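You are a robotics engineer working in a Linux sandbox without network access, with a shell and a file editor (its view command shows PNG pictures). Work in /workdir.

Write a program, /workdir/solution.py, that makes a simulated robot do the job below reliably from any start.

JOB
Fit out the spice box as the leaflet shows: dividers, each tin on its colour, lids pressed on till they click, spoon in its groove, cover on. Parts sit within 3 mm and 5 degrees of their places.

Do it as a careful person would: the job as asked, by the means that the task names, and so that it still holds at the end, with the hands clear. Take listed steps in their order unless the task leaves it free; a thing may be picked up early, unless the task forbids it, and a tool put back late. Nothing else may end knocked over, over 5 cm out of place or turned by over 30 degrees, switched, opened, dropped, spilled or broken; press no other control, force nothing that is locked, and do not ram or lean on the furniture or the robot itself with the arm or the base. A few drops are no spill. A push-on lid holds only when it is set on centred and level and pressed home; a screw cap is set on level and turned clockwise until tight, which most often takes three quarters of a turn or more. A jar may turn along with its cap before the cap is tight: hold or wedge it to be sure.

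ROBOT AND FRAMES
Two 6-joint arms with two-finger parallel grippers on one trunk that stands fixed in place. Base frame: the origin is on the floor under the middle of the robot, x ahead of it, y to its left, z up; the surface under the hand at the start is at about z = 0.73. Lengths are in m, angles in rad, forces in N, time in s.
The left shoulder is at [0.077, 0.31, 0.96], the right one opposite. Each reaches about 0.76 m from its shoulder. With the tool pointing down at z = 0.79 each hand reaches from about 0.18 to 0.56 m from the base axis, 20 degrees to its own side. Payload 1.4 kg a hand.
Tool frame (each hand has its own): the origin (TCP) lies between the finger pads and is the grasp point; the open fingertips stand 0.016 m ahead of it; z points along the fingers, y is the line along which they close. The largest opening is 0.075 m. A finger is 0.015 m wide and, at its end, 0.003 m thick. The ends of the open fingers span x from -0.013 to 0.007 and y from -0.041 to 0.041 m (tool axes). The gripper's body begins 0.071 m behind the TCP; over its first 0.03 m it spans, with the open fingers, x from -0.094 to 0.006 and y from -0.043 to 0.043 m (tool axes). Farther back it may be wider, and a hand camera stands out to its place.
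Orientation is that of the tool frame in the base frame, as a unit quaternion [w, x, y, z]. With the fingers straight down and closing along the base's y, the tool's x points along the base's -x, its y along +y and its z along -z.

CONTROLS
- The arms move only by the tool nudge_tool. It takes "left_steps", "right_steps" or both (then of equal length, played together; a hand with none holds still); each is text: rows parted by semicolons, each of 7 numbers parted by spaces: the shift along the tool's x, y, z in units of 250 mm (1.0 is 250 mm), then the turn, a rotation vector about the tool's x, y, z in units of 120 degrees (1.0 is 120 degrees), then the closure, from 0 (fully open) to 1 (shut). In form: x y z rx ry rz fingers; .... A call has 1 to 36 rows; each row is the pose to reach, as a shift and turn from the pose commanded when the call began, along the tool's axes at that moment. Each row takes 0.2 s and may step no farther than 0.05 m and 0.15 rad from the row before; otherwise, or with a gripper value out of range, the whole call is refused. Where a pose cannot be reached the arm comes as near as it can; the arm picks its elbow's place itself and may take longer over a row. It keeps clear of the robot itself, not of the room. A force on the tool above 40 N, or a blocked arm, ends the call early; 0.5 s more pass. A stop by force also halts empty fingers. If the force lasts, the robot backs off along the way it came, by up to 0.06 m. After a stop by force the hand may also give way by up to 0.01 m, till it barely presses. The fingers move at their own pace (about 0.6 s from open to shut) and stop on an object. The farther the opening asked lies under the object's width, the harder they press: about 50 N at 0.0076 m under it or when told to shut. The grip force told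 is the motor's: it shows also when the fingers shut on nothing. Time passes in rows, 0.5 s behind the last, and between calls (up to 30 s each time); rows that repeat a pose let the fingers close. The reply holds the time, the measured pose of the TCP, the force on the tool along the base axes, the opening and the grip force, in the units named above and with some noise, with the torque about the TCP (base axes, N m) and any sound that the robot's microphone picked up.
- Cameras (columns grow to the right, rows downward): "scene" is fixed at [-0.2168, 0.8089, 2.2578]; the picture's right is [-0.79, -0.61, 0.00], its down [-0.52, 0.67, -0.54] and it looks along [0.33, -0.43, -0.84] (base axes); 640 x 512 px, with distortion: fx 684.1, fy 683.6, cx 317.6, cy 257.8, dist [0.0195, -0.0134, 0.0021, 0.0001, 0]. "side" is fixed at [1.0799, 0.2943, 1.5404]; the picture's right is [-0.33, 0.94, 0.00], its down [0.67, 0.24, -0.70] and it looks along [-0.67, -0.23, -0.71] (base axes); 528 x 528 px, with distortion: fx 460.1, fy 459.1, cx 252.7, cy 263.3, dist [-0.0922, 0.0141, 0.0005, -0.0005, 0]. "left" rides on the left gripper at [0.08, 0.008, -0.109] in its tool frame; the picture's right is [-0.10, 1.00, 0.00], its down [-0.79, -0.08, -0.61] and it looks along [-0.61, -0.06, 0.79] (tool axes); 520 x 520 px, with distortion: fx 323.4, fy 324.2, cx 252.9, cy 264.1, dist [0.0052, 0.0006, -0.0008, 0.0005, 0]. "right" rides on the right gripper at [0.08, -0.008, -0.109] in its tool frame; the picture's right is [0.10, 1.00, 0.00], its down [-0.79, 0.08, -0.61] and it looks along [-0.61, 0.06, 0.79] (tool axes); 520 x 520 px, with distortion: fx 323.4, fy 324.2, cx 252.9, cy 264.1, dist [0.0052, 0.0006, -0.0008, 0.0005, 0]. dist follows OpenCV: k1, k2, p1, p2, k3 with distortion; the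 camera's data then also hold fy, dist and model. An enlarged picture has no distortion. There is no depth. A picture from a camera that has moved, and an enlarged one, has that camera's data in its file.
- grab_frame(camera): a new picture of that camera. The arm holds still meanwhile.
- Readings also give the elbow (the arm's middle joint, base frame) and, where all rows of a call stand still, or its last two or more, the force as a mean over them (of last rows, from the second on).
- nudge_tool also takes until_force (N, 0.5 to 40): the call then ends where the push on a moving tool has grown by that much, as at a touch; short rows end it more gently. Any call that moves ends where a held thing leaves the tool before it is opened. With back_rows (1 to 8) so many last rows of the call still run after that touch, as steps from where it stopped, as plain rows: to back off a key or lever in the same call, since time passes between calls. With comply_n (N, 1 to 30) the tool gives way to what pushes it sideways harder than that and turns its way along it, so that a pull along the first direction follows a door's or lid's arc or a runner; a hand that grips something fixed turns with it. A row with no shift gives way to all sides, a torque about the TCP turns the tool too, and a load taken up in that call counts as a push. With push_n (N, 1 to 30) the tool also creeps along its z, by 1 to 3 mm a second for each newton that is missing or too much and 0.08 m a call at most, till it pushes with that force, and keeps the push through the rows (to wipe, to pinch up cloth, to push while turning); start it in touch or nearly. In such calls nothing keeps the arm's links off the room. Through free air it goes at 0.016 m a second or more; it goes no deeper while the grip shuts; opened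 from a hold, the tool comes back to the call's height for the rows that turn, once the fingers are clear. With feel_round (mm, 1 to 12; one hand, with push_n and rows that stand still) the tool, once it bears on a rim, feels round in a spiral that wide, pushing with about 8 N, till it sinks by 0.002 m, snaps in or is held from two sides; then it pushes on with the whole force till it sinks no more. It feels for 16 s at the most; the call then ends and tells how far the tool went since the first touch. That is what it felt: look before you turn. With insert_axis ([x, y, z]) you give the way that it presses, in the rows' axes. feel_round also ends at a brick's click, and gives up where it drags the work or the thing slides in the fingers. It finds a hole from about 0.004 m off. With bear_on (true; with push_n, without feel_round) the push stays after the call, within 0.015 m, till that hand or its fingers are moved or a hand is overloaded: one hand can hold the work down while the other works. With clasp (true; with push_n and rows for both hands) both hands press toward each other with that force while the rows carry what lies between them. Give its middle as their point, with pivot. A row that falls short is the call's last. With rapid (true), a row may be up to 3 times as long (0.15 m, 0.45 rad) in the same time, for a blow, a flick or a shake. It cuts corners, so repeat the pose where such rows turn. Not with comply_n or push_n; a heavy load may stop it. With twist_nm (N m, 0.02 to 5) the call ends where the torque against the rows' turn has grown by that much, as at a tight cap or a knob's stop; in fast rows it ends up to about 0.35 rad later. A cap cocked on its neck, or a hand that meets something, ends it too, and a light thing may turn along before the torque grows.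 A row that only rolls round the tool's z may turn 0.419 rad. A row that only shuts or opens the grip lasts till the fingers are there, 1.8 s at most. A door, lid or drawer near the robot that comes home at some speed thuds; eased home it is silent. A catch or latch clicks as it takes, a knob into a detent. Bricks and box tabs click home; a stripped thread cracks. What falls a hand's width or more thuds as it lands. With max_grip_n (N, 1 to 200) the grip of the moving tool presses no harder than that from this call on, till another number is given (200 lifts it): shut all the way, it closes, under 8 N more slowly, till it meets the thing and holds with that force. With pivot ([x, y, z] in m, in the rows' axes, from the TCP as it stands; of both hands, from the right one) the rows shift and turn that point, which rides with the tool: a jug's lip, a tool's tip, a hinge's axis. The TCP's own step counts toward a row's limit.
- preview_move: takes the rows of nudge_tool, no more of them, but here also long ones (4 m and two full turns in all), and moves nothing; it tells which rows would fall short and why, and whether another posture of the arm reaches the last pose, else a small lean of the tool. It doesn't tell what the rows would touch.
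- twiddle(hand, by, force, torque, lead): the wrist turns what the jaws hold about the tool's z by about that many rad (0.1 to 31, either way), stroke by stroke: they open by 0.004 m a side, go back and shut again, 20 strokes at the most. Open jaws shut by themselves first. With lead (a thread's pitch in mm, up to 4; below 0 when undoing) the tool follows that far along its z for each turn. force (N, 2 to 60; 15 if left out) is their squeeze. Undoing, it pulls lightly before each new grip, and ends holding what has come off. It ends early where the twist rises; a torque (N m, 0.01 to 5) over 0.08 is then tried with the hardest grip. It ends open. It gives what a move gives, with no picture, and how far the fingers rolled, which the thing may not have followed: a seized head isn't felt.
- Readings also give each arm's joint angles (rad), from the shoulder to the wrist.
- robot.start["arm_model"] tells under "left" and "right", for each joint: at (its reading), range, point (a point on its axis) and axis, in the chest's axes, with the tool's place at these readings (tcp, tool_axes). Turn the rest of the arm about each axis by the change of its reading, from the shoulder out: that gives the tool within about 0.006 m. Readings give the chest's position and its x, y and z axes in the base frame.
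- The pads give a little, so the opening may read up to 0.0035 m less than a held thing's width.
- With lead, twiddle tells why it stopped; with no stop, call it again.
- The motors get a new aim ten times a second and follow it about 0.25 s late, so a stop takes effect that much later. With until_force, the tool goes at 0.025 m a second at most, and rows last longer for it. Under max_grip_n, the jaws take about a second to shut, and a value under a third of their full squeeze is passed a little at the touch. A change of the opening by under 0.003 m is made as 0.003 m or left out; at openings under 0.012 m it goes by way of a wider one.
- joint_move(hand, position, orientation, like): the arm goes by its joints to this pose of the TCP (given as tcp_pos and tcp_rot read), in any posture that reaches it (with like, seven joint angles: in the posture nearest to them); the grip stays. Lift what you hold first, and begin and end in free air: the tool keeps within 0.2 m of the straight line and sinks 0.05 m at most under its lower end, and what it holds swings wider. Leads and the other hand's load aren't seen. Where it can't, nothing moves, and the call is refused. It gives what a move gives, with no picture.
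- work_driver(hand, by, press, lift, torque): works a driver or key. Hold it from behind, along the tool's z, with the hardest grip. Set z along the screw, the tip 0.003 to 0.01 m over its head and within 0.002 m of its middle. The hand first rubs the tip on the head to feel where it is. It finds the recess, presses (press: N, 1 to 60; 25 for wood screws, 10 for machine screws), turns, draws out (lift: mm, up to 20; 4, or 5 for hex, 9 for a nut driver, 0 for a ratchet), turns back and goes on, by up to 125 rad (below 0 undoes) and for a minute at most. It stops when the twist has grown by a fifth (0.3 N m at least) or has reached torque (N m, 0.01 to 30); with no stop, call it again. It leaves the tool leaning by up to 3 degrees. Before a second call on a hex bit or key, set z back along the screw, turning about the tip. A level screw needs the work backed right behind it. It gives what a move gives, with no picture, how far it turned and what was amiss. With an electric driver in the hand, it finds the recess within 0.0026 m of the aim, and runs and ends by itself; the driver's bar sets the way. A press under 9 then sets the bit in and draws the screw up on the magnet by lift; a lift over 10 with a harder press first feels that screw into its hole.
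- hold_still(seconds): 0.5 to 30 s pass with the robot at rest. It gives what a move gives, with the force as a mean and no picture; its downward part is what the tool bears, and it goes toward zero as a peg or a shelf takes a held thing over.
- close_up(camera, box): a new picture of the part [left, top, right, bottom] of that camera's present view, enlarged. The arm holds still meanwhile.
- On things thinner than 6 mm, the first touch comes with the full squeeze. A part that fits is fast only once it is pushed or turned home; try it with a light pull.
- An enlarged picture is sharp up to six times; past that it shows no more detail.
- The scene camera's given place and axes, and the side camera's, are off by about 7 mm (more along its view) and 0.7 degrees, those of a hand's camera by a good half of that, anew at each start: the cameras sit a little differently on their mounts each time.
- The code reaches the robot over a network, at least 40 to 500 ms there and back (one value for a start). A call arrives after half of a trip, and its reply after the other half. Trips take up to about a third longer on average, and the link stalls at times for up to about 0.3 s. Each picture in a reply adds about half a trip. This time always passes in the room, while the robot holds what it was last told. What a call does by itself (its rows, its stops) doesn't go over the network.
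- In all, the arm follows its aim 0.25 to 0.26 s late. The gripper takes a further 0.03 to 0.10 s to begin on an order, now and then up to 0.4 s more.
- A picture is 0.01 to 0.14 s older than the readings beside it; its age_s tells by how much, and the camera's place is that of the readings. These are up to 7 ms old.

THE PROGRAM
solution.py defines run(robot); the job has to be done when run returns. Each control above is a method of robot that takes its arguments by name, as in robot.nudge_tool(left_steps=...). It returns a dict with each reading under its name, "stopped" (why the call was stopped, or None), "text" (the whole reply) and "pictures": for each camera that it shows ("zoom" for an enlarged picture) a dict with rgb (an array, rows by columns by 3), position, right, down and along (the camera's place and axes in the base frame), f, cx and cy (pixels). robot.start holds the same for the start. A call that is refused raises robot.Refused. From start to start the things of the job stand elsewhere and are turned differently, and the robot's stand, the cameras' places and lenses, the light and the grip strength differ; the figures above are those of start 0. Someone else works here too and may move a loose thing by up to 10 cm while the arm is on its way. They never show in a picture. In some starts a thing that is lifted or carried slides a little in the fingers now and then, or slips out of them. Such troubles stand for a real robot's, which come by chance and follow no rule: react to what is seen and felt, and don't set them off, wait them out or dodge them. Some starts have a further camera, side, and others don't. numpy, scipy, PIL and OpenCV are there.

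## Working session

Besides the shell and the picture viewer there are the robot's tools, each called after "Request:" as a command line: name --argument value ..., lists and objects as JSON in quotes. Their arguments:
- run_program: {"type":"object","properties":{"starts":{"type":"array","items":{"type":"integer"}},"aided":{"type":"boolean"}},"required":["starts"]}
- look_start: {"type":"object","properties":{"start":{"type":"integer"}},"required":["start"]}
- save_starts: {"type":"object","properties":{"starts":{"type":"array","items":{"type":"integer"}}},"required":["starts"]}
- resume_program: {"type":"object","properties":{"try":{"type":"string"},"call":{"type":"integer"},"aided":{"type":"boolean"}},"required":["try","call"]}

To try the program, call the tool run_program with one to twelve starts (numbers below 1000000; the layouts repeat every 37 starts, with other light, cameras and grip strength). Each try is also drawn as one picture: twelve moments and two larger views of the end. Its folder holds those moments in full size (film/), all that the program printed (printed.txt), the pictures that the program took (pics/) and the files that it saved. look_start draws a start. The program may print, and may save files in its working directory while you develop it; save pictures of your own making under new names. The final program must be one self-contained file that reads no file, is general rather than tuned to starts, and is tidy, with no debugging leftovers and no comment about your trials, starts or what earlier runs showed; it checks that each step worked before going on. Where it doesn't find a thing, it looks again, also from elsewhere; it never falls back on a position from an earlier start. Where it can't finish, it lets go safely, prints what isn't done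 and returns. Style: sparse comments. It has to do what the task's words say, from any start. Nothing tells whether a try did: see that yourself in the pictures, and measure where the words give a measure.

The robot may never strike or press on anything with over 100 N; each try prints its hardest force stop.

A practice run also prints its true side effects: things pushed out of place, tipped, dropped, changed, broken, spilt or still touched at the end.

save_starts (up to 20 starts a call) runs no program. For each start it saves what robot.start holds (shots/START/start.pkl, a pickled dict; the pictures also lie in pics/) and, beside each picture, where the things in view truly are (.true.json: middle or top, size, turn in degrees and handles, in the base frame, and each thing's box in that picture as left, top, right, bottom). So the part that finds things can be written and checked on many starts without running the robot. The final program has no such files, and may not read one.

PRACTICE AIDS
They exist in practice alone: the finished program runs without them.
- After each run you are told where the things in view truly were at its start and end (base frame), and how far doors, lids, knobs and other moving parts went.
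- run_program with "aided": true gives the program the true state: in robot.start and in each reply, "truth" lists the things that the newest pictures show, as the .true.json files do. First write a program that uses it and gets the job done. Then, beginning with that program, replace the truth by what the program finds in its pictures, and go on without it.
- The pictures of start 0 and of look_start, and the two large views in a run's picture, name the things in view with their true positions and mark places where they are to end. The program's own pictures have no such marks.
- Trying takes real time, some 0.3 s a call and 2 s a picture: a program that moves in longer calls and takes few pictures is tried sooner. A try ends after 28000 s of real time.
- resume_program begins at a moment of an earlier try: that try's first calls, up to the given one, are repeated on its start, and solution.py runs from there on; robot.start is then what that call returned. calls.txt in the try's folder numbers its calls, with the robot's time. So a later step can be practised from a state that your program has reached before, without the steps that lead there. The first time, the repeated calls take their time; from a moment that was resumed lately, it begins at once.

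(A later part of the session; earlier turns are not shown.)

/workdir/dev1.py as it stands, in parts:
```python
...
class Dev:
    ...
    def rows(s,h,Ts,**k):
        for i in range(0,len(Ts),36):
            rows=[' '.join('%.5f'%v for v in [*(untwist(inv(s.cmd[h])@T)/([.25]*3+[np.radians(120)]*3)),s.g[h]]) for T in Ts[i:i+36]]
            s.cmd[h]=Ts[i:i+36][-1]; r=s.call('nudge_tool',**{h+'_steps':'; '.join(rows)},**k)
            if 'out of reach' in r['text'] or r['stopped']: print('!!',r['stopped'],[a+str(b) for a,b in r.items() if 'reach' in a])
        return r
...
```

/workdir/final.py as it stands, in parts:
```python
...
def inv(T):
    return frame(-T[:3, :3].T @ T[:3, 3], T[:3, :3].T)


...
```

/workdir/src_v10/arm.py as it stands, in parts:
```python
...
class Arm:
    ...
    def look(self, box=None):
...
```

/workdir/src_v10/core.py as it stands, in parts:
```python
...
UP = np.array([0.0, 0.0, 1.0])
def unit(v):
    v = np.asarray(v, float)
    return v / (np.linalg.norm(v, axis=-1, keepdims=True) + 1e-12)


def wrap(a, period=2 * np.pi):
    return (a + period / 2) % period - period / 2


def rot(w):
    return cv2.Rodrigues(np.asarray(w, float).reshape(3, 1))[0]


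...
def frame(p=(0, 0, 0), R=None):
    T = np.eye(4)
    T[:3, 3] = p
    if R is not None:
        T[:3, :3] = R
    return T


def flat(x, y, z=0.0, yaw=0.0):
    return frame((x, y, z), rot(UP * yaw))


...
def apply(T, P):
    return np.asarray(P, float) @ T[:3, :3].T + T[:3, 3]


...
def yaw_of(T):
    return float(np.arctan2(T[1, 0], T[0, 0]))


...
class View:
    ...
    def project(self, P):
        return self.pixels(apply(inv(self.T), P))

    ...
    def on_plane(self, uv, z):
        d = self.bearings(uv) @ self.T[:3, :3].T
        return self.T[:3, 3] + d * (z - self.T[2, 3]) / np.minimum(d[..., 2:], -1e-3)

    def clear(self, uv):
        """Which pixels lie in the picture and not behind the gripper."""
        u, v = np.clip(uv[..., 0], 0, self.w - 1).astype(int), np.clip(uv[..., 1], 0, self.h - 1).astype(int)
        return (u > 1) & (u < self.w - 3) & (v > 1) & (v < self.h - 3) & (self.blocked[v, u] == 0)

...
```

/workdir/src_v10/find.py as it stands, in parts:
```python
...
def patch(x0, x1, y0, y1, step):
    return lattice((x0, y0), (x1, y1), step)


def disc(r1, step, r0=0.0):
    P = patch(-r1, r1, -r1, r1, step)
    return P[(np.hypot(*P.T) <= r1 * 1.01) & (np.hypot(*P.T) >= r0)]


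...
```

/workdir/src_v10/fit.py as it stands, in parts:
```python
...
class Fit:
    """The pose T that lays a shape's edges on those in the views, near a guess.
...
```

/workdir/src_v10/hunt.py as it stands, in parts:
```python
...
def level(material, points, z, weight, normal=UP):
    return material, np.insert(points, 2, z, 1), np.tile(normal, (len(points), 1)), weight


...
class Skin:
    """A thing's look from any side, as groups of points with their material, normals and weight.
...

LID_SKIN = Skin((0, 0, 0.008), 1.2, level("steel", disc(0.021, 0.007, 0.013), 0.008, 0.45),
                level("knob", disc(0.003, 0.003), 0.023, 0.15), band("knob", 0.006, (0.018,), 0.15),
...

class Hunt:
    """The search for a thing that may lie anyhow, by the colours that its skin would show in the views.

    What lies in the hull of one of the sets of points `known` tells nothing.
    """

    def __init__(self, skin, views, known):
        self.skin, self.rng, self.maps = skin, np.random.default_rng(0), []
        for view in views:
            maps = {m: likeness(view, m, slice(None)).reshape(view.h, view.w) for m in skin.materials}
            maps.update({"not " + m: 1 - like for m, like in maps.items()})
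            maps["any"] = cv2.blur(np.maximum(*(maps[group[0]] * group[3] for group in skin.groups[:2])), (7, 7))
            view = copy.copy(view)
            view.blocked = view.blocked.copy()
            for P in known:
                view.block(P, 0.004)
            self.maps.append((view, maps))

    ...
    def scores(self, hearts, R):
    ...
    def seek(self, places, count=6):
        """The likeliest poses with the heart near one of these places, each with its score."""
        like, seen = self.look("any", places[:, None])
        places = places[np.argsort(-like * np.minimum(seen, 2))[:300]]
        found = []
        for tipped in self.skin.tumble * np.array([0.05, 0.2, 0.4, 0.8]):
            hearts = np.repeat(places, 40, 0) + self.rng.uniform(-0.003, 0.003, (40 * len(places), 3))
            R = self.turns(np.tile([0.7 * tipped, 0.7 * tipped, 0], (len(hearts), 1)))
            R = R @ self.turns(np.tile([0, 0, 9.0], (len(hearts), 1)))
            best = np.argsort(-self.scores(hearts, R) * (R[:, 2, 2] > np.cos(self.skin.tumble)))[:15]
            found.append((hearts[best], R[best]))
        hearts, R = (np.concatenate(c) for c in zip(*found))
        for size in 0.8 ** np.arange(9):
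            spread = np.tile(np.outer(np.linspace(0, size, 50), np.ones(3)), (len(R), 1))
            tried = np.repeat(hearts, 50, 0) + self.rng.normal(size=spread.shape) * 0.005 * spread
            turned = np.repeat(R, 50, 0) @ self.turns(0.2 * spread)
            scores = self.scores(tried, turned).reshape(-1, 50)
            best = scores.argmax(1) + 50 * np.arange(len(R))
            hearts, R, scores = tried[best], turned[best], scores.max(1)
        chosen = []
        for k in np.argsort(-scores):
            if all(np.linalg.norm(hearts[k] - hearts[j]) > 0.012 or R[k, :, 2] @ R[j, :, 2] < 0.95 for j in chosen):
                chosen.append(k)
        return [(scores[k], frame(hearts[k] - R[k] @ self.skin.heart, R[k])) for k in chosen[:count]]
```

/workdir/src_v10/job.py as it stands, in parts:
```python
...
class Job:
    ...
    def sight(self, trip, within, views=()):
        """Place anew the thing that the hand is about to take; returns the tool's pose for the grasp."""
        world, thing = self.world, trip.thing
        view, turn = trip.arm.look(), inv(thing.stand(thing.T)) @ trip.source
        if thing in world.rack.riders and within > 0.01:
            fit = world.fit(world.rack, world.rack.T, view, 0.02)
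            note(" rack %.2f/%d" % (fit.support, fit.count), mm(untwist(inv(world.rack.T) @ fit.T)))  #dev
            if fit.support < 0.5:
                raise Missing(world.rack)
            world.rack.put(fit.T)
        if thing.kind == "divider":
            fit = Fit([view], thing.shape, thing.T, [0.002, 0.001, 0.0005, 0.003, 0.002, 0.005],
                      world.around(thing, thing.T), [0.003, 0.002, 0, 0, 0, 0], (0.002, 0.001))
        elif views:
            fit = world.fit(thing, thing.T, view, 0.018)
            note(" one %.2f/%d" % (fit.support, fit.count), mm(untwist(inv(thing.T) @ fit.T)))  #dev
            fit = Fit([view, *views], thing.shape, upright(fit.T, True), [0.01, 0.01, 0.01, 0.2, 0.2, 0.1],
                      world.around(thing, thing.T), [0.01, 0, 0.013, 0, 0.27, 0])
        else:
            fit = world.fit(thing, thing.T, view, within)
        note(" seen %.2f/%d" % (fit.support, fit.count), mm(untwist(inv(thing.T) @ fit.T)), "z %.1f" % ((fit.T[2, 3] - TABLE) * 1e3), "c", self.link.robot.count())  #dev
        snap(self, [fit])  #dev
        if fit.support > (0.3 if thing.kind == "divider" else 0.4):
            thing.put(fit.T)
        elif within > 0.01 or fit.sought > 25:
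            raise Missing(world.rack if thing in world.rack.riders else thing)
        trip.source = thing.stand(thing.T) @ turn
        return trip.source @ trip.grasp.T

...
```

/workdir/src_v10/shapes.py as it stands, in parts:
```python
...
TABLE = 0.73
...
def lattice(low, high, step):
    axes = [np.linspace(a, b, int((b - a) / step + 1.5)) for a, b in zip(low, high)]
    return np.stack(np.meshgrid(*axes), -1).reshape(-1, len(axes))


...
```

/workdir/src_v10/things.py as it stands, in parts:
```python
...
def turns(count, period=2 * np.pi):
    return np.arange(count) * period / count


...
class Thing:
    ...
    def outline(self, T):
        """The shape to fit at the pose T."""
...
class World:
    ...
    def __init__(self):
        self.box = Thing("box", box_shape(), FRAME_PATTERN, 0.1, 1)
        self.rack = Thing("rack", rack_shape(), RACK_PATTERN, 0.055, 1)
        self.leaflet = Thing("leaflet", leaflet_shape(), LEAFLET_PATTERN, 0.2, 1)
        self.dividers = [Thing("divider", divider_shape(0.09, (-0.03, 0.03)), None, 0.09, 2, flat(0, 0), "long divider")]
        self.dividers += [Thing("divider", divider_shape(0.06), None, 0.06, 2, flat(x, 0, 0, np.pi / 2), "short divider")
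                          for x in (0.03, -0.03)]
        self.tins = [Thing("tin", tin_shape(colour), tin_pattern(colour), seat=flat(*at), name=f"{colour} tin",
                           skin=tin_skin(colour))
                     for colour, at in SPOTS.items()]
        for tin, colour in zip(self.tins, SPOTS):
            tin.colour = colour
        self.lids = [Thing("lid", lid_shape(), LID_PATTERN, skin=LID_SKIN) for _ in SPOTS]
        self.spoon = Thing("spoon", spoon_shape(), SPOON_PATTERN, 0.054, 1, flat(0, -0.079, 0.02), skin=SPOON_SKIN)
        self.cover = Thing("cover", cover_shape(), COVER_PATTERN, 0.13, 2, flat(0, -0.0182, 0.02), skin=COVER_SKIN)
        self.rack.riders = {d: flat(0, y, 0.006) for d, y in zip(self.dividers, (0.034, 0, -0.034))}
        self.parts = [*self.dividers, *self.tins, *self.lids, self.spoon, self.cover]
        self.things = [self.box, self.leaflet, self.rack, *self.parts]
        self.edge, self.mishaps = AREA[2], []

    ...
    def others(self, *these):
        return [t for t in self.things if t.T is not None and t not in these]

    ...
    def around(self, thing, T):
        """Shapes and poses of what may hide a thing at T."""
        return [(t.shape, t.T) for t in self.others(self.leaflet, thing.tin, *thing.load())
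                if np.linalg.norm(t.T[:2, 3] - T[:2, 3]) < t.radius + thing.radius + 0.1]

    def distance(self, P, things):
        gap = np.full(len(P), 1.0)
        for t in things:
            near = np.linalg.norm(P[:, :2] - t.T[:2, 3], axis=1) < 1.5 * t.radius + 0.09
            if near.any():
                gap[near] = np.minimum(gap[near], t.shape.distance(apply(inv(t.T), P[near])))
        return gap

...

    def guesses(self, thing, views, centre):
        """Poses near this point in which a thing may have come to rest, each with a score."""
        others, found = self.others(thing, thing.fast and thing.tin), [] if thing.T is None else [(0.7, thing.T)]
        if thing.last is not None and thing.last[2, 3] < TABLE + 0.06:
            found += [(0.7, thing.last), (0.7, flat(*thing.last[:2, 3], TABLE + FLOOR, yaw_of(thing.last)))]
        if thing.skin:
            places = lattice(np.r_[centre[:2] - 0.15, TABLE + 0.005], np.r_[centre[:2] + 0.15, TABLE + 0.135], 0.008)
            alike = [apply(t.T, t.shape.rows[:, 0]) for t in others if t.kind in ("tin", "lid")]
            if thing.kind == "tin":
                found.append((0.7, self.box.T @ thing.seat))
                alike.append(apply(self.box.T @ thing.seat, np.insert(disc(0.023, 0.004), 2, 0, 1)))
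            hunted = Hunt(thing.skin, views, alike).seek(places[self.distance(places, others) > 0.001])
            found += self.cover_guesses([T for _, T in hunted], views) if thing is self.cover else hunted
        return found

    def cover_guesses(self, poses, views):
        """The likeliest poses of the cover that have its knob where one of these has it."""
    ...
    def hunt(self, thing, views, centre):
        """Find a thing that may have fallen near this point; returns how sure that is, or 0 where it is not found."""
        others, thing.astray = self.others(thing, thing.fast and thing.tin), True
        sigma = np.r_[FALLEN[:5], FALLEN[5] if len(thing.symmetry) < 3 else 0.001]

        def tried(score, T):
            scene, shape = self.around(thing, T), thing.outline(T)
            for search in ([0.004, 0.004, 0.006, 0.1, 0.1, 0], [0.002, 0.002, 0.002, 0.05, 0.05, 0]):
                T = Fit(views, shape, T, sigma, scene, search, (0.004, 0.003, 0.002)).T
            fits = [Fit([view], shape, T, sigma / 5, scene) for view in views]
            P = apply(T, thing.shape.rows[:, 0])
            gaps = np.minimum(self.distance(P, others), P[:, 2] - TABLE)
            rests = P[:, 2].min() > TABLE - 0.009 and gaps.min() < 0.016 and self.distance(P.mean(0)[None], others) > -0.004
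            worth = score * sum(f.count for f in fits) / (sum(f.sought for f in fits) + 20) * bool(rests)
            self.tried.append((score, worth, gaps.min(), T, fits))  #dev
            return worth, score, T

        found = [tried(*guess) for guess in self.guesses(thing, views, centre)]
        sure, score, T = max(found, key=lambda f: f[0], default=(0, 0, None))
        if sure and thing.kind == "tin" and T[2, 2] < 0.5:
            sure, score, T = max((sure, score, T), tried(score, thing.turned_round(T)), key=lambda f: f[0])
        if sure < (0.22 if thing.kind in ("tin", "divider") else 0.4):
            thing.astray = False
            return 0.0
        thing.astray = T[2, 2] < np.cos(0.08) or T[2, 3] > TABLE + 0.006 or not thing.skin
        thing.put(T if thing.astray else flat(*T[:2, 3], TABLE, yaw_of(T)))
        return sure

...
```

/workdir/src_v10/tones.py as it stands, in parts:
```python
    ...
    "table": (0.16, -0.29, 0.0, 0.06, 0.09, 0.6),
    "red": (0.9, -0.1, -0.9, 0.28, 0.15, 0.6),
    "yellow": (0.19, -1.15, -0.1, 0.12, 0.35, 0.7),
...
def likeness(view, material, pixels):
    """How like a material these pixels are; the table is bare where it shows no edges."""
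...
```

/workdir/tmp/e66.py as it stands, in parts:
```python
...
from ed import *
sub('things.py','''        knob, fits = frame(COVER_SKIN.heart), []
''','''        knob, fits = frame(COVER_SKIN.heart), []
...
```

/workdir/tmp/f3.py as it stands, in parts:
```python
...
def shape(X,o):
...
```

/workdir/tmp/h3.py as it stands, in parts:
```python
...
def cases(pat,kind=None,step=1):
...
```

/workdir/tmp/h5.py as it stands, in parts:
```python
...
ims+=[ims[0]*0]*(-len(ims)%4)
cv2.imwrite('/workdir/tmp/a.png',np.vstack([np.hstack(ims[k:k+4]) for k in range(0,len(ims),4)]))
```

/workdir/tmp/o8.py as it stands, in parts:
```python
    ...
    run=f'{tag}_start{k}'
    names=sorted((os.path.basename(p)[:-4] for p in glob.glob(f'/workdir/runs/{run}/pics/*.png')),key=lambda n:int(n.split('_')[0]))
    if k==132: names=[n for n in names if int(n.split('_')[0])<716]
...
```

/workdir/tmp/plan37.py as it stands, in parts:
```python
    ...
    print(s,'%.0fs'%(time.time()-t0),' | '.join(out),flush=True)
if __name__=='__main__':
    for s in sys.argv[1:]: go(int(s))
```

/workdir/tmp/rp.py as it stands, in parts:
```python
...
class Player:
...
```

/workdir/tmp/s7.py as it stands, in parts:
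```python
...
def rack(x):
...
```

```bash
cd /workdir && cat > tmp/e70.py <<'E'
from tmp.ed import *
sub('tones.py','''    "red": (0.9''','''    "wood": (0.17, -0.3, -0.2, 0.07, 0.1, 0.8),
    "red": (0.9''')
sub('hunt.py','''LID_SKIN =''','''def divider_skin(half):
    top, along = 0.0258, patch(0.004 - half, half - 0.004, 0, 0, half / 7)

    def sides(material, xs, zs, weight):
        P = np.array(list(itertools.product(xs, (0.0024, -0.0024), zs)))
        return material, P, np.sign(P * [0, 1, 0]), weight
    return Skin((0, 0, top), 1.7, *(level("edge", along + [0, y], top, 0.17) for y in (0.0024, -0.0024)),
                level("wood", along, top, 0.15), sides("wood", along[:, 0], (0.008, 0.018), 0.15),
                sides("edge", along[:, 0], (0,), 0.1), sides("not edge", along[:, 0], (0.007, 0.019), 0.06),
                *(sides("edge", (x,), (0.005, 0.013, 0.021), 0.05) for x in (half, -half)),
                *(level("edge", np.array([[x, 0]]), top, 0.05) for x in (half, -half)))


LID_SKIN =''')
sub('hunt.py','''class Hunt:''','''def edginess(view):
    logs = np.log(cv2.GaussianBlur(view.img, (0, 0), 0.7) + 10)
    slope = np.linalg.norm(np.gradient(logs, axis=(0, 1)), axis=(0, 3))
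    ridge = np.maximum(slope - 0.6 * cv2.blur(slope, (7, 7)), 0)
    return cv2.GaussianBlur(ridge / (ridge + 0.02), (0, 0), 0.7)


class Hunt:''')
sub('hunt.py','''            maps = {m: likeness(view, m, slice(None)).reshape(view.h, view.w) for m in skin.materials}
''','''            maps = {m: edginess(view) if m == "edge" else likeness(view, m, slice(None)).reshape(view.h, view.w)
                    for m in skin.materials}
''')
sub('hunt.py','''        hearts, R = (np.concatenate(c) for c in zip(*found))
        for size in 0.8 ** np.arange(9):
''','''        return self.refine(*(np.concatenate(c) for c in zip(*found)), 0.2, count)

    def seek_plank(self, half, centre, count=6):
        """The likeliest poses near this point that have a top edge of a divider on a straight edge in a view."""
        found = []
        for view, _ in self.maps:
            lines = cv2.createLineSegmentDetector(scale=1, quant=1).detect(cv2.cvtColor(view.rgb, cv2.COLOR_RGB2GRAY))[0]
            lines = np.reshape([] if lines is None else lines, (-1, 2, 2))
            for z in TABLE + np.arange(0.005, 0.07, 0.003):
                a, b = view.on_plane(lines[view.clear(lines.mean(1))], z).transpose(1, 0, 2)
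                length = np.linalg.norm(b - a, axis=1)
                ok = (length > 0.025) & (np.linalg.norm((a + b)[:, :2] / 2 - centre[:2], axis=1) < 0.2)
                for side, roll, slide in itertools.product((1, -1), (0, 0.4, 0.8, np.pi / 2), (-1, 0, 1)) if ok.any() else ():
                    x = side * unit((b - a)[ok])
                    R = np.stack([x, np.cross(UP, x), 0 * x + UP], 2) @ rot([roll, 0, 0])
                    found.append(((a + b)[ok] / 2 + x * slide * (half - length[ok, None] / 2) - 0.0024 * R[:, :, 1], R))
        if not found:
            return []
        hearts, R = (np.concatenate(c) for c in zip(*found))
        best = np.argsort(-self.scores(hearts, R))[:150]
        return self.refine(hearts[best], R[best], np.array([0.15, 0.04, 0.02]), count)

    def refine(self, hearts, R, turn, count):
        """The best distinct poses that random steps lead to from these."""
        for size in 0.8 ** np.arange(9):
''')
sub('hunt.py','self.turns(0.2 * spread)','self.turns(turn * spread)')
sub('things.py','''flat(0, 0), "long divider")]''','''flat(0, 0), "long divider",
                               divider_skin(0.09))]''')
sub('things.py','''flat(x, 0, 0, np.pi / 2), "short divider")
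                          for x in (0.03, -0.03)]''','''flat(x, 0, 0, np.pi / 2), "short divider",
                                divider_skin(0.06)) for x in (0.03, -0.03)]''')
sub('things.py','''        if thing.skin:
            places = lattice(np.r_[centre[:2] - 0.15, TABLE + 0.005], np.r_[centre[:2] + 0.15, TABLE + 0.135], 0.008)
            alike = [apply(t.T, t.shape.rows[:, 0]) for t in others if t.kind in ("tin", "lid")]
            if thing.kind == "tin":
                found.append((0.7, self.box.T @ thing.seat))
                alike.append(apply(self.box.T @ thing.seat, np.insert(disc(0.023, 0.004), 2, 0, 1)))
            hunted = Hunt(thing.skin, views, alike).seek(places[self.distance(places, others) > 0.001])
            found += self.cover_guesses([T for _, T in hunted], views) if thing is self.cover else hunted
        return found
''','''        if thing.kind == "divider":
            alike = [apply(t.T, t.shape.rows[:, 0]) for t in others if t.kind == "divider"]
            return found + [(0.7, T) for _, T in Hunt(thing.skin, views, alike).seek_plank(thing.radius, centre)]
        places = lattice(np.r_[centre[:2] - 0.15, TABLE + 0.005], np.r_[centre[:2] + 0.15, TABLE + 0.135], 0.008)
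        alike = [apply(t.T, t.shape.rows[:, 0]) for t in others if t.kind in ("tin", "lid")]
        if thing.kind == "tin":
            found.append((0.7, self.box.T @ thing.seat))
            alike.append(apply(self.box.T @ thing.seat, np.insert(disc(0.023, 0.004), 2, 0, 1)))
        hunted = Hunt(thing.skin, views, alike).seek(places[self.distance(places, others) > 0.001])
        return found + (self.cover_guesses([T for _, T in hunted], views) if thing is self.cover else hunted)
''')
sub('things.py','T[2, 3] > TABLE + 0.006 or not thing.skin','T[2, 3] > TABLE + 0.006 or thing.kind == "divider"')
E
./py tmp/e70.py && cat > tmp/h8.py <<'E'
from tmp.h3 import *
import time
def truths(d,c):
    P=Player('/workdir/runs/'+d); T={}
    return [t for l in P.L[max(c-P.base-3,0):c-P.base+1] for t in l[2].get('truth',[]) if 'divider' in t['name'] and 'rack' not in t['name']]
def dcases(pat):
    for d,c,W,th,V,centre,tr in cases(pat,'divider'):
        ts=truths(d,c); k=W.dividers.index(th)
        ts=[t for t in ts if t['name']==th.name]
        # earlier dropped dividers count as known
        P=Player('/workdir/runs/'+d); al=[l[2]['truth'] for l in P.L[:c-P.base+1] if len([t for t in l[2].get('truth',[]) if 'divider' in t['name'] and 'rack' not in t['name']])==3][-1]
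        al=[t for t in al if 'divider' in t['name'] and 'rack' not in t['name']]
        for j,(o,t) in enumerate(zip(W.dividers,al)):
            if j<k and o.T is None: o.T=frame(t['centre'])@flat(0,0,0,np.radians(t['yaw']))@frame(R=rot([np.radians(t['tilt']),0,0]))@flat(0,0,-.013)
        yield d,c,W,th,V,centre,al[k]
if __name__=='__main__':
  for d,c,W,th,V,centre,t in dcases(sys.argv[1]):
    t0=time.time(); alike=[apply(o.T,o.shape.rows[:,0]) for o in W.others(th) if o.kind=='divider']
    H=Hunt(th.skin,V,alike).seek_plank(th.radius,centre); t1=time.time()-t0
    def s(T):
        R=flat(0,0,0,np.radians(t['yaw']))[:3,:3]
        return '%s t%.0f y%.0f'%(np.rint(R.T@(apply(T,[0,0,.013])-t['centre'])*1e3).astype(int),np.degrees(np.arccos(T[2,2])),np.degrees(wrap(yaw_of(T)-np.radians(t['yaw']),np.pi)))
    W.tried=[]; sure=W.hunt(th,V,centre); b=sorted(W.tried,key=lambda x:-x[1])
    print(d[4:],c,'tilt',t['tilt'],'| %.0fs'%t1,*['%.2f %s;'%(a,s(T)) for a,T in H[:2]],'| sure %.2f'%sure,*['%.2f %s;'%(x[1],s(x[3])) for x in b[:2]],flush=True)
E
./py tmp/h8.py '066*'
```

```text
start10 55 tilt 0 | 13s 0.68 [4 6 0] t4 y-1; 0.67 [ 77 157 -10] t5 y88; | sure 0.62 0.62 [3 6 1] t0 y-1; 0.62 [3 6 1] t0 y-1;
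start10 70 tilt 0 | 9s 0.71 [-161   33  -19] t20 y-86; 0.69 [-25  48   8] t48 y-1; | sure 0.51 0.51 [-24  48  11] t53 y-2; 0.30 [227  21 -15] t37 y5;
start10 83 tilt 0 | 9s 0.74 [-25  96 -16] t43 y-0; 0.71 [  9  95 -15] t43 y-0; | sure 0.63 0.63 [3 6 1] t1 y-0; 0.49 [-25  84   5] t53 y-0;
start17 54 tilt 0 | 9s 0.70 [ -1 -10   2] t14 y0; 0.68 [-1 -1  2] t28 y0; | sure 0.61 0.61 [-1 -8  1] t7 y0; 0.57 [-1 -1  2] t27 y0;
start17 67 tilt 0 | 8s 0.69 [254 158  24] t1 y-4; 0.66 [213 157  27] t2 y-3; | sure 0.56 0.56 [38 31 -6] t8 y-18; 0.45 [-3  3  7] t50 y-1;
start17 80 tilt 0 | 8s 0.65 [235  16  -5] t12 y-20; 0.65 [-131  191   27] t96 y78; | sure 0.30 0.30 [192 -49  15] t5 y-44; 0.00 [244  21 -14] t19 y-20;
start22 54 tilt 129 | 7s 0.69 [-7 -1  1] t51 y1; 0.65 [27  0  3] t52 y1; | sure 0.38 0.38 [-6  0  3] t51 y1; 0.38 [-6  0  3] t51 y1;
start22 67 tilt 0 | 7s 0.69 [-191   44  -11] t11 y88; 0.68 [-195  -11  -12] t15 y87; | sure 0.38 0.38 [-199  -11  -14] t7 y-88; 0.37 [-176   -8    3] t3 y84;
start22 80 tilt 0 | 9s 0.66 [183  58 -17] t11 y-2; 0.66 [215  56 -15] t15 y-1; | sure 0.62 0.62 [-5  0  1] t0 y1; 0.32 [204  55 -12] t17 y-3;
start28 54 tilt 0 | 10s 0.67 [2 6 2] t19 y0; 0.66 [15  6  3] t20 y-0; | sure 0.64 0.64 [1 2 2] t0 y-0; 0.60 [3 5 3] t13 y-0;
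start28 67 tilt 0 | 10s 0.74 [-148   78  -19] t12 y-79; 0.69 [-77 -39  17] t16 y-80; | sure 0.33 0.33 [121 177  14] t3 y-76; 0.25 [-119  -52  -19] t19 y-78;
start28 82 tilt 90 | 10s 0.72 [-105   48    9] t12 y-78; 0.71 [-129  126    5] t5 y-77; | sure 0.26 0.26 [-84 -34   9] t16 y-84; 0.26 [-70 -18  22] t21 y-81;
start3 54 tilt 0 | 9s 0.66 [ -5 -15   1] t6 y-0; 0.65 [ 53 -14  -5] t8 y-0; | sure 0.64 0.64 [ -5 -14   2] t1 y-0; 0.55 [ -7 -16  10] t3 y1;
start3 68 tilt 0 | 8s 0.64 [-34  27  -8] t1 y1; 0.64 [251 -80  13] t23 y-7; | sure 0.55 0.55 [-35  25   1] t5 y2; 0.48 [-35  33   6] t47 y2;
start3 81 tilt 0 | 9s 0.65 [254 -53  -7] t23 y-9; 0.65 [254 -72 -16] t50 y-8; | sure 0.36 0.36 [256 -68 -19] t60 y-8; 0.35 [269 -50 -15] t26 y-7;
start32 54 tilt 90 | 7s 0.67 [-123  -55   23] t1 y-88; 0.65 [202 198  52] t13 y6; | sure 0.38 0.38 [204 204  51] t11 y7; 0.30 [  73 -108   26] t61 y-90;
start32 67 tilt 180 | 9s 0.70 [-16  -9  46] t43 y-0; 0.69 [263 -20  42] t11 y-36; | sure 0.54 0.54 [3 3 2] t19 y-0; 0.33 [264 -21  40] t12 y-35;
start32 81 tilt 90 | 8s 0.74 [1 1 0] t86 y1; 0.70 [2 1 1] t58 y0; | sure 0.46 0.46 [-1 -4 -5] t104 y-3; 0.42 [ 5 -1 11] t75 y0;
```

```bash
cd /workdir && cat > tmp/h9.py <<'E'
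from tmp.h8 import *
ims=[]
for n,(d,c,W,th,V,centre,t) in enumerate(dcases('066*')):
    if n not in(1,4,7,13): continue
    for v in V:
        e=edginess(v); im=np.ascontiguousarray(v.rgb[:,:,::-1]).copy()
        T=frame(t['centre'])@flat(0,0,0,np.radians(t['yaw']))@flat(0,0,-.013)
        for x in(-1,1): cv2.circle(im,tuple(v.project(apply(T,[x*th.radius,0,.026])).astype(int).tolist()),6,(255,0,0),1)
        ims.append(np.vstack([im[:330,60:460],cv2.cvtColor((e*255*(1-v.blocked)).astype(np.uint8),cv2.COLOR_GRAY2BGR)[:330,60:460]]))
cv2.imwrite('/workdir/tmp/a.png',np.vstack([np.hstack(ims[:4]),np.hstack(ims[4:])]))
E
./py tmp/h9.py
```

```text
(no output)
```

View /workdir/tmp/a.png

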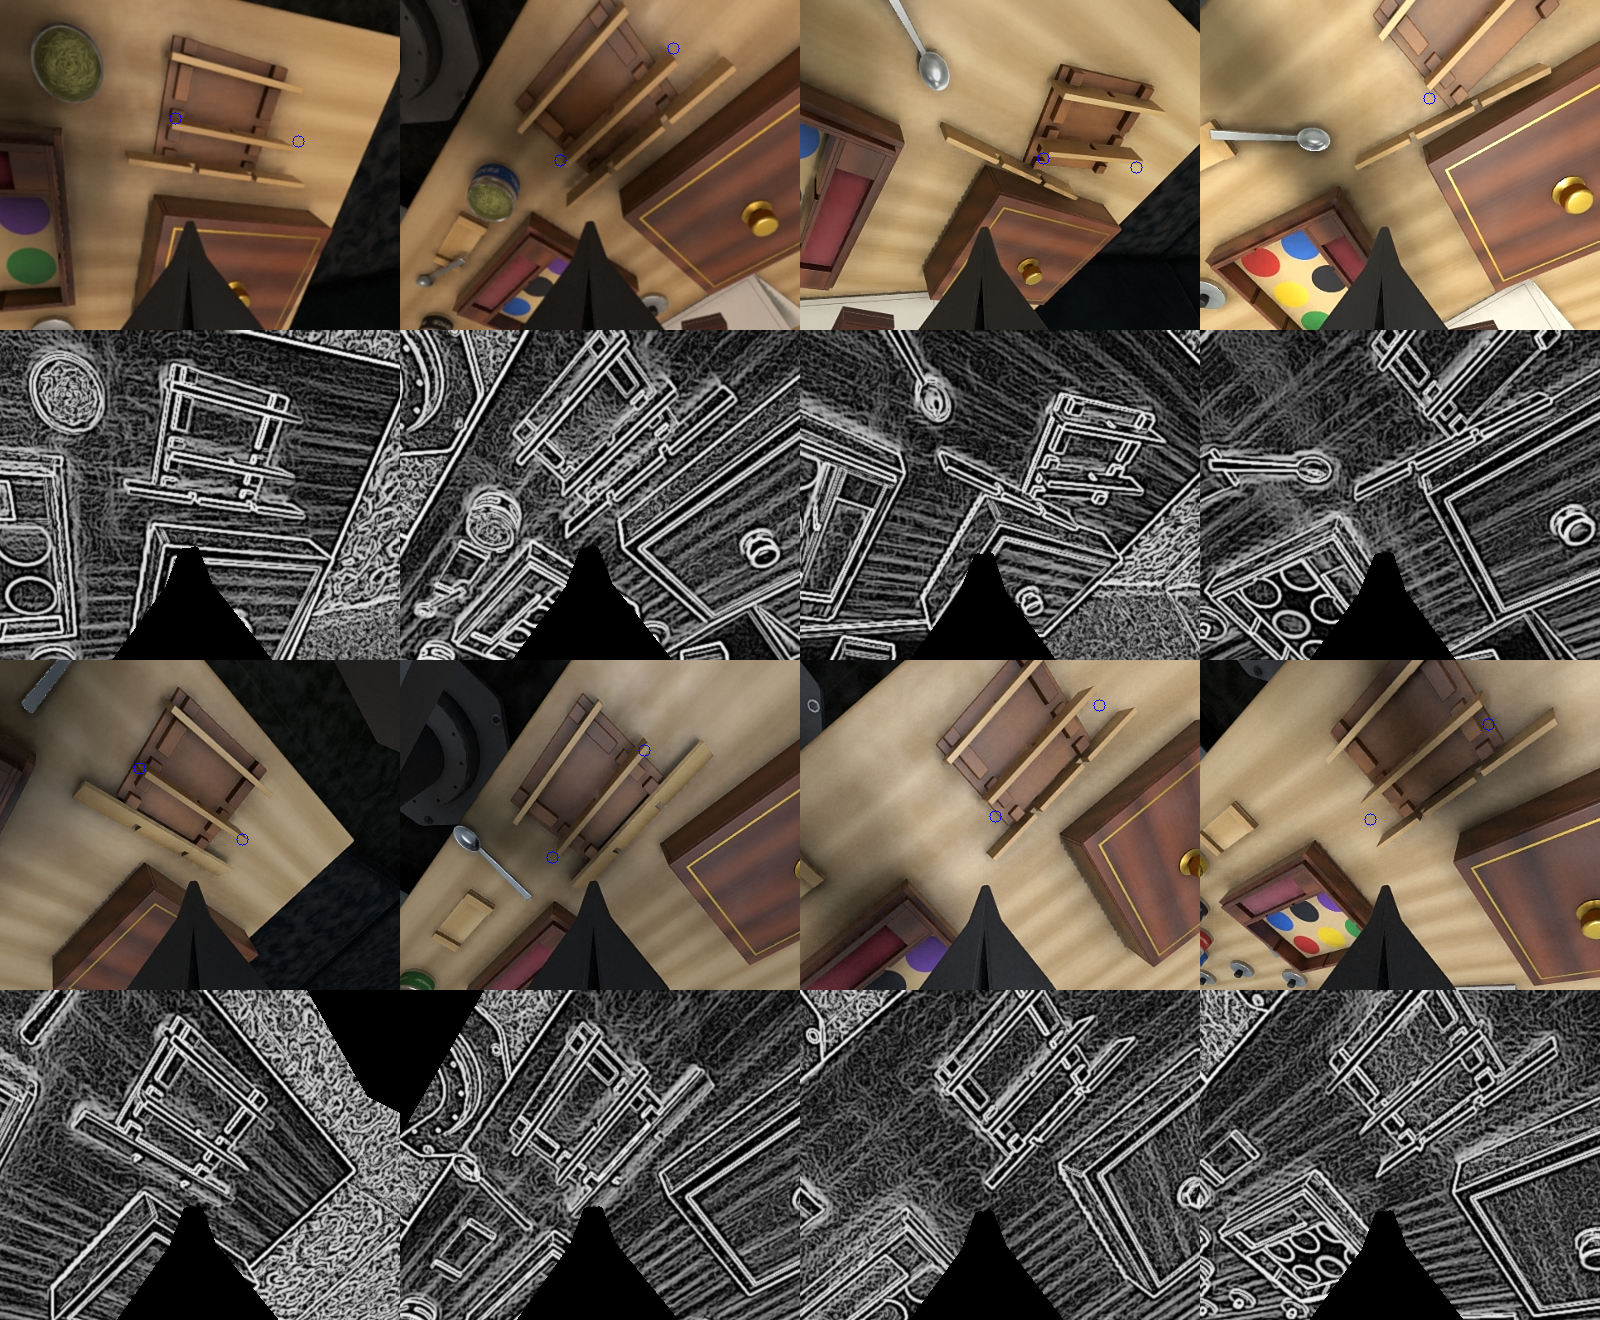

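```bash
cd /workdir && cat > tmp/e71.py <<'E'
from tmp.ed import *
sub('hunt.py','cv2.GaussianBlur(ridge / (ridge + 0.02), (0, 0), 0.7)','cv2.GaussianBlur(ridge ** 2 / (ridge ** 2 + 0.025 ** 2), (0, 0), 0.7)')
sub('things.py','''    def guesses(self''','''    def straighten(self, views, centre):
        """Set views right by the rack or the box, whichever stands nearer to this point."""
        known = [t for t in (self.rack, self.box) if t.T is not None]
        for mark in sorted(known, key=lambda t: np.linalg.norm(t.T[:2, 3] - centre[:2]))[:1]:
            for view in views:
                fit = Fit([view], mark.outline(mark.T), mark.T, [0.01, 0.01, 0.005, 0.01, 0.01, 0.02],
                          self.around(mark, mark.T), [0.022, 0.022, 0, 0, 0, 0.04])
                self.tried0 = getattr(self, "tried0", "") + " %.2f/%d" % (fit.support, fit.count)  #dev
                if fit.count > 40 and fit.support > 0.35:
                    view.T = mark.T @ inv(fit.T) @ view.T

    def guesses(self''')
sub('things.py','''        others, thing.astray = self.others(thing, thing.fast and thing.tin), True
''','''        others, thing.astray = self.others(thing, thing.fast and thing.tin), True
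        if thing.kind == "divider":
            self.straighten(views, centre)
''')
E
./py tmp/e71.py; cat > tmp/h8.py <<'E'
from tmp.h3 import *
import time
def dcases(pat):
    for d,c,W,th,V,centre,tr in cases(pat,'divider'):
        k=W.dividers.index(th)
        P=Player('/workdir/runs/'+d); isd=lambda t:'divider' in t['name'] and 'rack' not in t['name']
        al=[l[2]['truth'] for l in P.L[:c-P.base+1] if len([t for t in l[2].get('truth',[]) if isd(t)])==3][-1]
        al=[t for t in al if isd(t)]
        a0=[t for t in P.L[0][2]['truth'] if isd(t)][1]
        # the program's frame: where it believes the rack to be
        F=W.rack.T@inv(flat(*a0['centre'][:2],TABLE,np.radians(a0['yaw'])))
        if abs(yaw_of(F))>1.5: F=W.rack.T@flat(0,0,0,np.pi)@inv(flat(*a0['centre'][:2],TABLE,np.radians(a0['yaw'])))
        pose=lambda t:F@frame(t['centre'])@flat(0,0,0,np.radians(t['yaw']))@frame(R=rot([np.radians(t['tilt']),0,0]))@flat(0,0,-.013)
        for j,(o,t) in enumerate(zip(W.dividers,al)):
            if j<k and o.T is None: o.T=pose(t)
            if j>k: W.rack.riders[o]=inv(W.rack.T)@o.T
        yield d,c,W,th,V,centre,pose(al[k]),al[k]['tilt']
if __name__=='__main__':
  for d,c,W,th,V,centre,X,tilt in dcases(sys.argv[1]):
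    def s(T):
        R=flat(0,0,0,yaw_of(X))[:3,:3]
        return '%s t%.0f y%.0f'%(np.rint(R.T@(apply(T,[0,0,.013])-apply(X,[0,0,.013]))*1e3).astype(int),np.degrees(np.arccos(T[2,2])),np.degrees(wrap(yaw_of(T)-yaw_of(X),np.pi)))
    t0=time.time(); W.tried=[]; W.tried0=''; sure=W.hunt(th,V,centre); b=sorted(W.tried,key=lambda x:-x[1])
    print(d[9:],c,'tilt',tilt,W.tried0,'%.0fs'%(time.time()-t0),'| sure %.2f'%sure,*['%.2f(%.2f) g%.0f %s;'%(x[1],x[0],x[2]*1e3,s(x[3])) for x in b[:3]],flush=True)
E
sed -i 's/return found + \[(0.7, T) for _, T in Hunt(thing.skin, views, alike).seek_plank(thing.radius, centre)\]/return Hunt(thing.skin, views, alike).seek_plank(thing.radius, centre)/' src/things.py; ./py tmp/h8.py '066*'
```

```text
10 55 tilt 0  0.83/467 0.75/358 10s | sure 0.62 0.62(0.70) g1 [0 1 1] t1 y-0; 0.58(0.65) g1 [0 1 1] t1 y-0; 0.52(0.67) g-2 [-5  2 -4] t1 y0;
10 70 tilt 0  0.79/287 0.81/309 9s | sure 0.46 0.46(0.69) g3 [196  15   5] t35 y5; 0.30(0.70) g-1 [202  12 -10] t43 y5; 0.26(0.69) g-0 [220  17 -19] t62 y6;
10 83 tilt 0  0.67/100 0.48/55 11s | sure 0.39 0.39(0.70) g-3 [-21  73 -14] t31 y1; 0.38(0.67) g-4 [-19  73 -13] t30 y3; 0.38(0.71) g5 [-23  51   5] t1 y-0;
17 54 tilt 0  0.80/172 0.76/112 12s | sure 0.60 0.60(0.69) g-1 [-1 -2 -1] t8 y0; 0.58(0.68) g-4 [-1  5  0] t25 y0; 0.45(0.63) g-1 [-3  4  6] t27 y2;
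17 67 tilt 0  0.84/336 0.77/129 10s | sure 0.51 0.51(0.64) g1 [1 0 1] t9 y-0; 0.41(0.63) g8 [-1  8  6] t50 y-1; 0.29(0.69) g-3 [262 169  18] t15 y-4;
17 80 tilt 0  0.65/91 0.71/103 12s | sure 0.56 0.56(0.65) g0 [ 0 -4  3] t3 y-1; 0.00(0.66) g30 [-137  146   31] t126 y78; 0.00(0.66) g21 [186 -44  15] t13 y-43;
22 54 tilt 129  0.80/420 0.84/444 14s | sure 0.44 0.44(0.67) g-3 [ 0 -4  0] t31 y-0; 0.38(0.71) g2 [ 0 -1  3] t51 y-0; 0.31(0.66) g-1 [30 -5 -2] t56 y0;
22 67 tilt 0  0.77/304 0.75/267 12s | sure 0.56 0.56(0.64) g0 [-1 -2  2] t2 y0; 0.34(0.65) g2 [-189   44  -13] t8 y89; 0.33(0.63) g16 [-171   -9    1] t3 y86;
22 80 tilt 0  0.41/53 0.46/70 13s | sure 0.30 0.30(0.66) g-7 [225  51 -22] t14 y-1; 0.29(0.66) g2 [105  48  -2] t15 y-1; 0.29(0.66) g15 [147  43   5] t11 y-3;
28 54 tilt 0  0.81/537 0.80/408 11s | sure 0.60 0.60(0.65) g0 [1 0 0] t1 y-0; 0.59(0.69) g3 [1 3 0] t13 y-0; 0.41(0.64) g3 [64  3  0] t14 y-0;
28 67 tilt 0  0.87/348 0.77/174 11s | sure 0.33 0.33(0.67) g1 [122 160   9] t4 y-77; 0.28(0.68) g5 [278  59   1] t46 y15; 0.26(0.70) g4 [125 176   7] t14 y-78;
28 82 tilt 90  0.77/105 0.80/85 11s | sure 0.24 0.24(0.67) g-12 [118 217  17] t47 y-76; 0.24(0.67) g5 [290  84  16] t49 y15; 0.23(0.69) g8 [-129  123    4] t2 y-79;
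3 54 tilt 0  0.78/307 0.83/313 13s | sure 0.62 0.62(0.68) g2 [-1  0  1] t1 y0; 0.50(0.62) g2 [-1  5  2] t24 y1; 0.46(0.64) g1 [ 0 -4 14] t2 y-0;
3 68 tilt 0  0.74/220 0.73/233 11s | sure 0.53 0.53(0.63) g7 [-1 -2  8] t1 y1; 0.27(0.63) g8 [268 -68  20] t44 y-7; 0.26(0.65) g-0 [262 -59 -16] t24 y-7;
3 81 tilt 0  0.49/57 0.48/59 10s | sure 0.42 0.42(0.64) g1 [ -1 -15   2] t7 y1; 0.40(0.64) g3 [-1 -3  4] t27 y0; 0.40(0.62) g-2 [-1 24  4] t40 y-0;
32 54 tilt 90  0.83/440 0.77/164 11s | sure 0.34 0.34(0.70) g4 [198 197  52] t1 y5; 0.34(0.62) g-5 [141 196  52] t14 y1; 0.30(0.70) g2 [215 201  53] t15 y12;
32 67 tilt 180  0.86/620 0.75/465 13s | sure 0.53 0.53(0.70) g-1 [ 1 -1 -1] t16 y-0; 0.41(0.69) g2 [265 -21  38] t2 y-34; 0.33(0.68) g5 [ -5 -11  17] t30 y-0;
32 81 tilt 90  0.43/75 0.51/89 10s | sure 0.52 0.52(0.73) g-8 [  4  -4 -21] t103 y-4; 0.50(0.69) g7 [ 85 131  12] t2 y36; 0.47(0.69) g11 [105 141  18] t3 y36;
```

```bash
cd /workdir && cat > tmp/h9.py <<'E'
from tmp.h8 import *
ims=[]
for n,(d,c,W,th,V,centre,X,tilt) in enumerate(dcases('066*')):
    if n not in(1,2,8,10): continue
    W.straighten(V,centre)
    alike=[apply(o.T,o.shape.rows[:,0]) for o in W.others(th) if o.kind=='divider']
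    H=Hunt(th.skin,V,alike); G=H.seek_plank(th.radius,centre)
    G=H.refine(np.tile(apply(X,th.skin.heart),(3,1)),np.tile(X[:3,:3],(3,1,1)),np.array([.1,.02,.01]),1)+G[:3]
    for s,T in G:
        print(d[9:],c,'%.2f'%s,*['%.2f/%.1f'%H.look(m,apply(T,P),N@T[:3,:3].T) for m,P,N,w in th.skin.groups])
    for v,_ in H.maps:
        im=np.ascontiguousarray(v.rgb[:,:,::-1]).copy(); im[v.blocked>0]//=2
        for (s,T),col in zip(G,[(0,255,0),(0,0,255),(255,0,255),(255,0,0)]):
            for p in v.project(apply(T,th.shape.rows[::3,0])).astype(int): cv2.circle(im,tuple(p.tolist()),0,col,1)
        ims.append(im[:400,60:460])
cv2.imwrite('/workdir/tmp/a.png',np.vstack([np.hstack(ims[:4]),np.hstack(ims[4:])]))
E
./py tmp/h9.py
```

```text
10 70 0.64 0.81/1.4 0.91/1.4 0.97/1.4 0.21/0.0 0.58/0.0 0.65/0.0 0.64/0.0 0.71/0.0 0.58/1.4 0.31/1.4
10 70 0.70 0.71/0.4 0.62/0.3 0.84/0.3 0.87/0.4 0.60/0.4 0.69/0.4 0.47/0.6 0.55/0.2 0.60/0.5 0.81/0.1
10 70 0.69 0.62/0.3 0.69/0.3 0.83/0.3 0.88/0.4 0.58/0.4 0.70/0.4 0.41/0.6 0.52/0.2 0.77/0.4 0.80/0.1
10 70 0.69 0.70/0.5 0.61/0.5 0.87/0.5 0.88/0.4 0.52/0.4 0.65/0.4 0.43/0.5 0.54/0.2 0.57/0.7 0.86/0.2
10 83 0.56 0.68/1.4 0.59/1.4 0.71/1.4 0.26/0.1 0.53/0.1 0.75/0.1 0.81/0.1 0.79/0.1 0.32/1.4 0.25/1.3
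10 83 0.71 0.84/0.6 0.73/0.1 0.94/0.5 0.42/0.2 0.54/0.1 0.58/0.2 0.67/0.2 0.66/0.2 0.74/0.5 0.83/0.7
10 83 0.70 0.57/0.1 0.81/0.1 0.88/0.1 0.78/0.1 0.66/0.7 0.40/0.1 0.55/0.2 0.55/0.1 0.70/0.1 0.89/0.2
10 83 0.70 0.58/0.1 0.81/0.1 0.84/0.1 0.88/0.1 0.28/0.7 0.68/0.2 0.75/0.1 0.86/0.1 0.73/0.1 0.88/0.2
22 80 0.60 0.65/1.4 0.69/1.4 0.98/1.4 0.40/0.0 0.40/0.0 0.40/0.0 0.40/0.0 0.40/0.0 0.68/1.4 0.65/1.4
22 80 0.67 0.64/1.3 0.55/1.3 0.90/1.3 0.78/0.1 0.34/0.1 0.58/0.1 0.45/0.1 0.71/0.1 0.83/1.2 0.76/1.4
22 80 0.66 0.81/0.9 0.50/0.9 0.89/0.9 0.91/0.2 0.35/0.2 0.74/0.2 0.37/0.2 0.30/0.2 0.76/0.8 0.69/1.1
22 80 0.66 0.65/1.1 0.55/1.3 0.94/1.3 0.86/0.1 0.28/0.1 0.63/0.1 0.39/0.1 0.66/0.1 0.61/1.2 0.85/1.3
28 67 0.62 0.88/1.3 0.82/1.2 0.93/1.3 0.40/0.0 0.40/0.0 0.40/0.0 0.40/0.0 0.40/0.0 0.92/1.4 0.16/0.5
28 67 0.70 0.78/0.7 0.53/0.8 0.80/0.8 0.83/0.1 0.72/0.1 0.70/0.1 0.40/0.0 0.40/0.1 0.86/0.7 0.53/0.9
28 67 0.68 0.65/0.2 0.67/0.2 0.93/0.2 0.92/0.2 0.59/0.2 0.78/0.2 0.27/0.2 0.34/0.2 0.75/0.3 0.66/0.2
28 67 0.68 0.66/0.2 0.69/0.2 0.92/0.2 0.92/0.2 0.67/0.2 0.77/0.2 0.23/0.2 0.35/0.2 0.62/0.2 0.67/0.1
```

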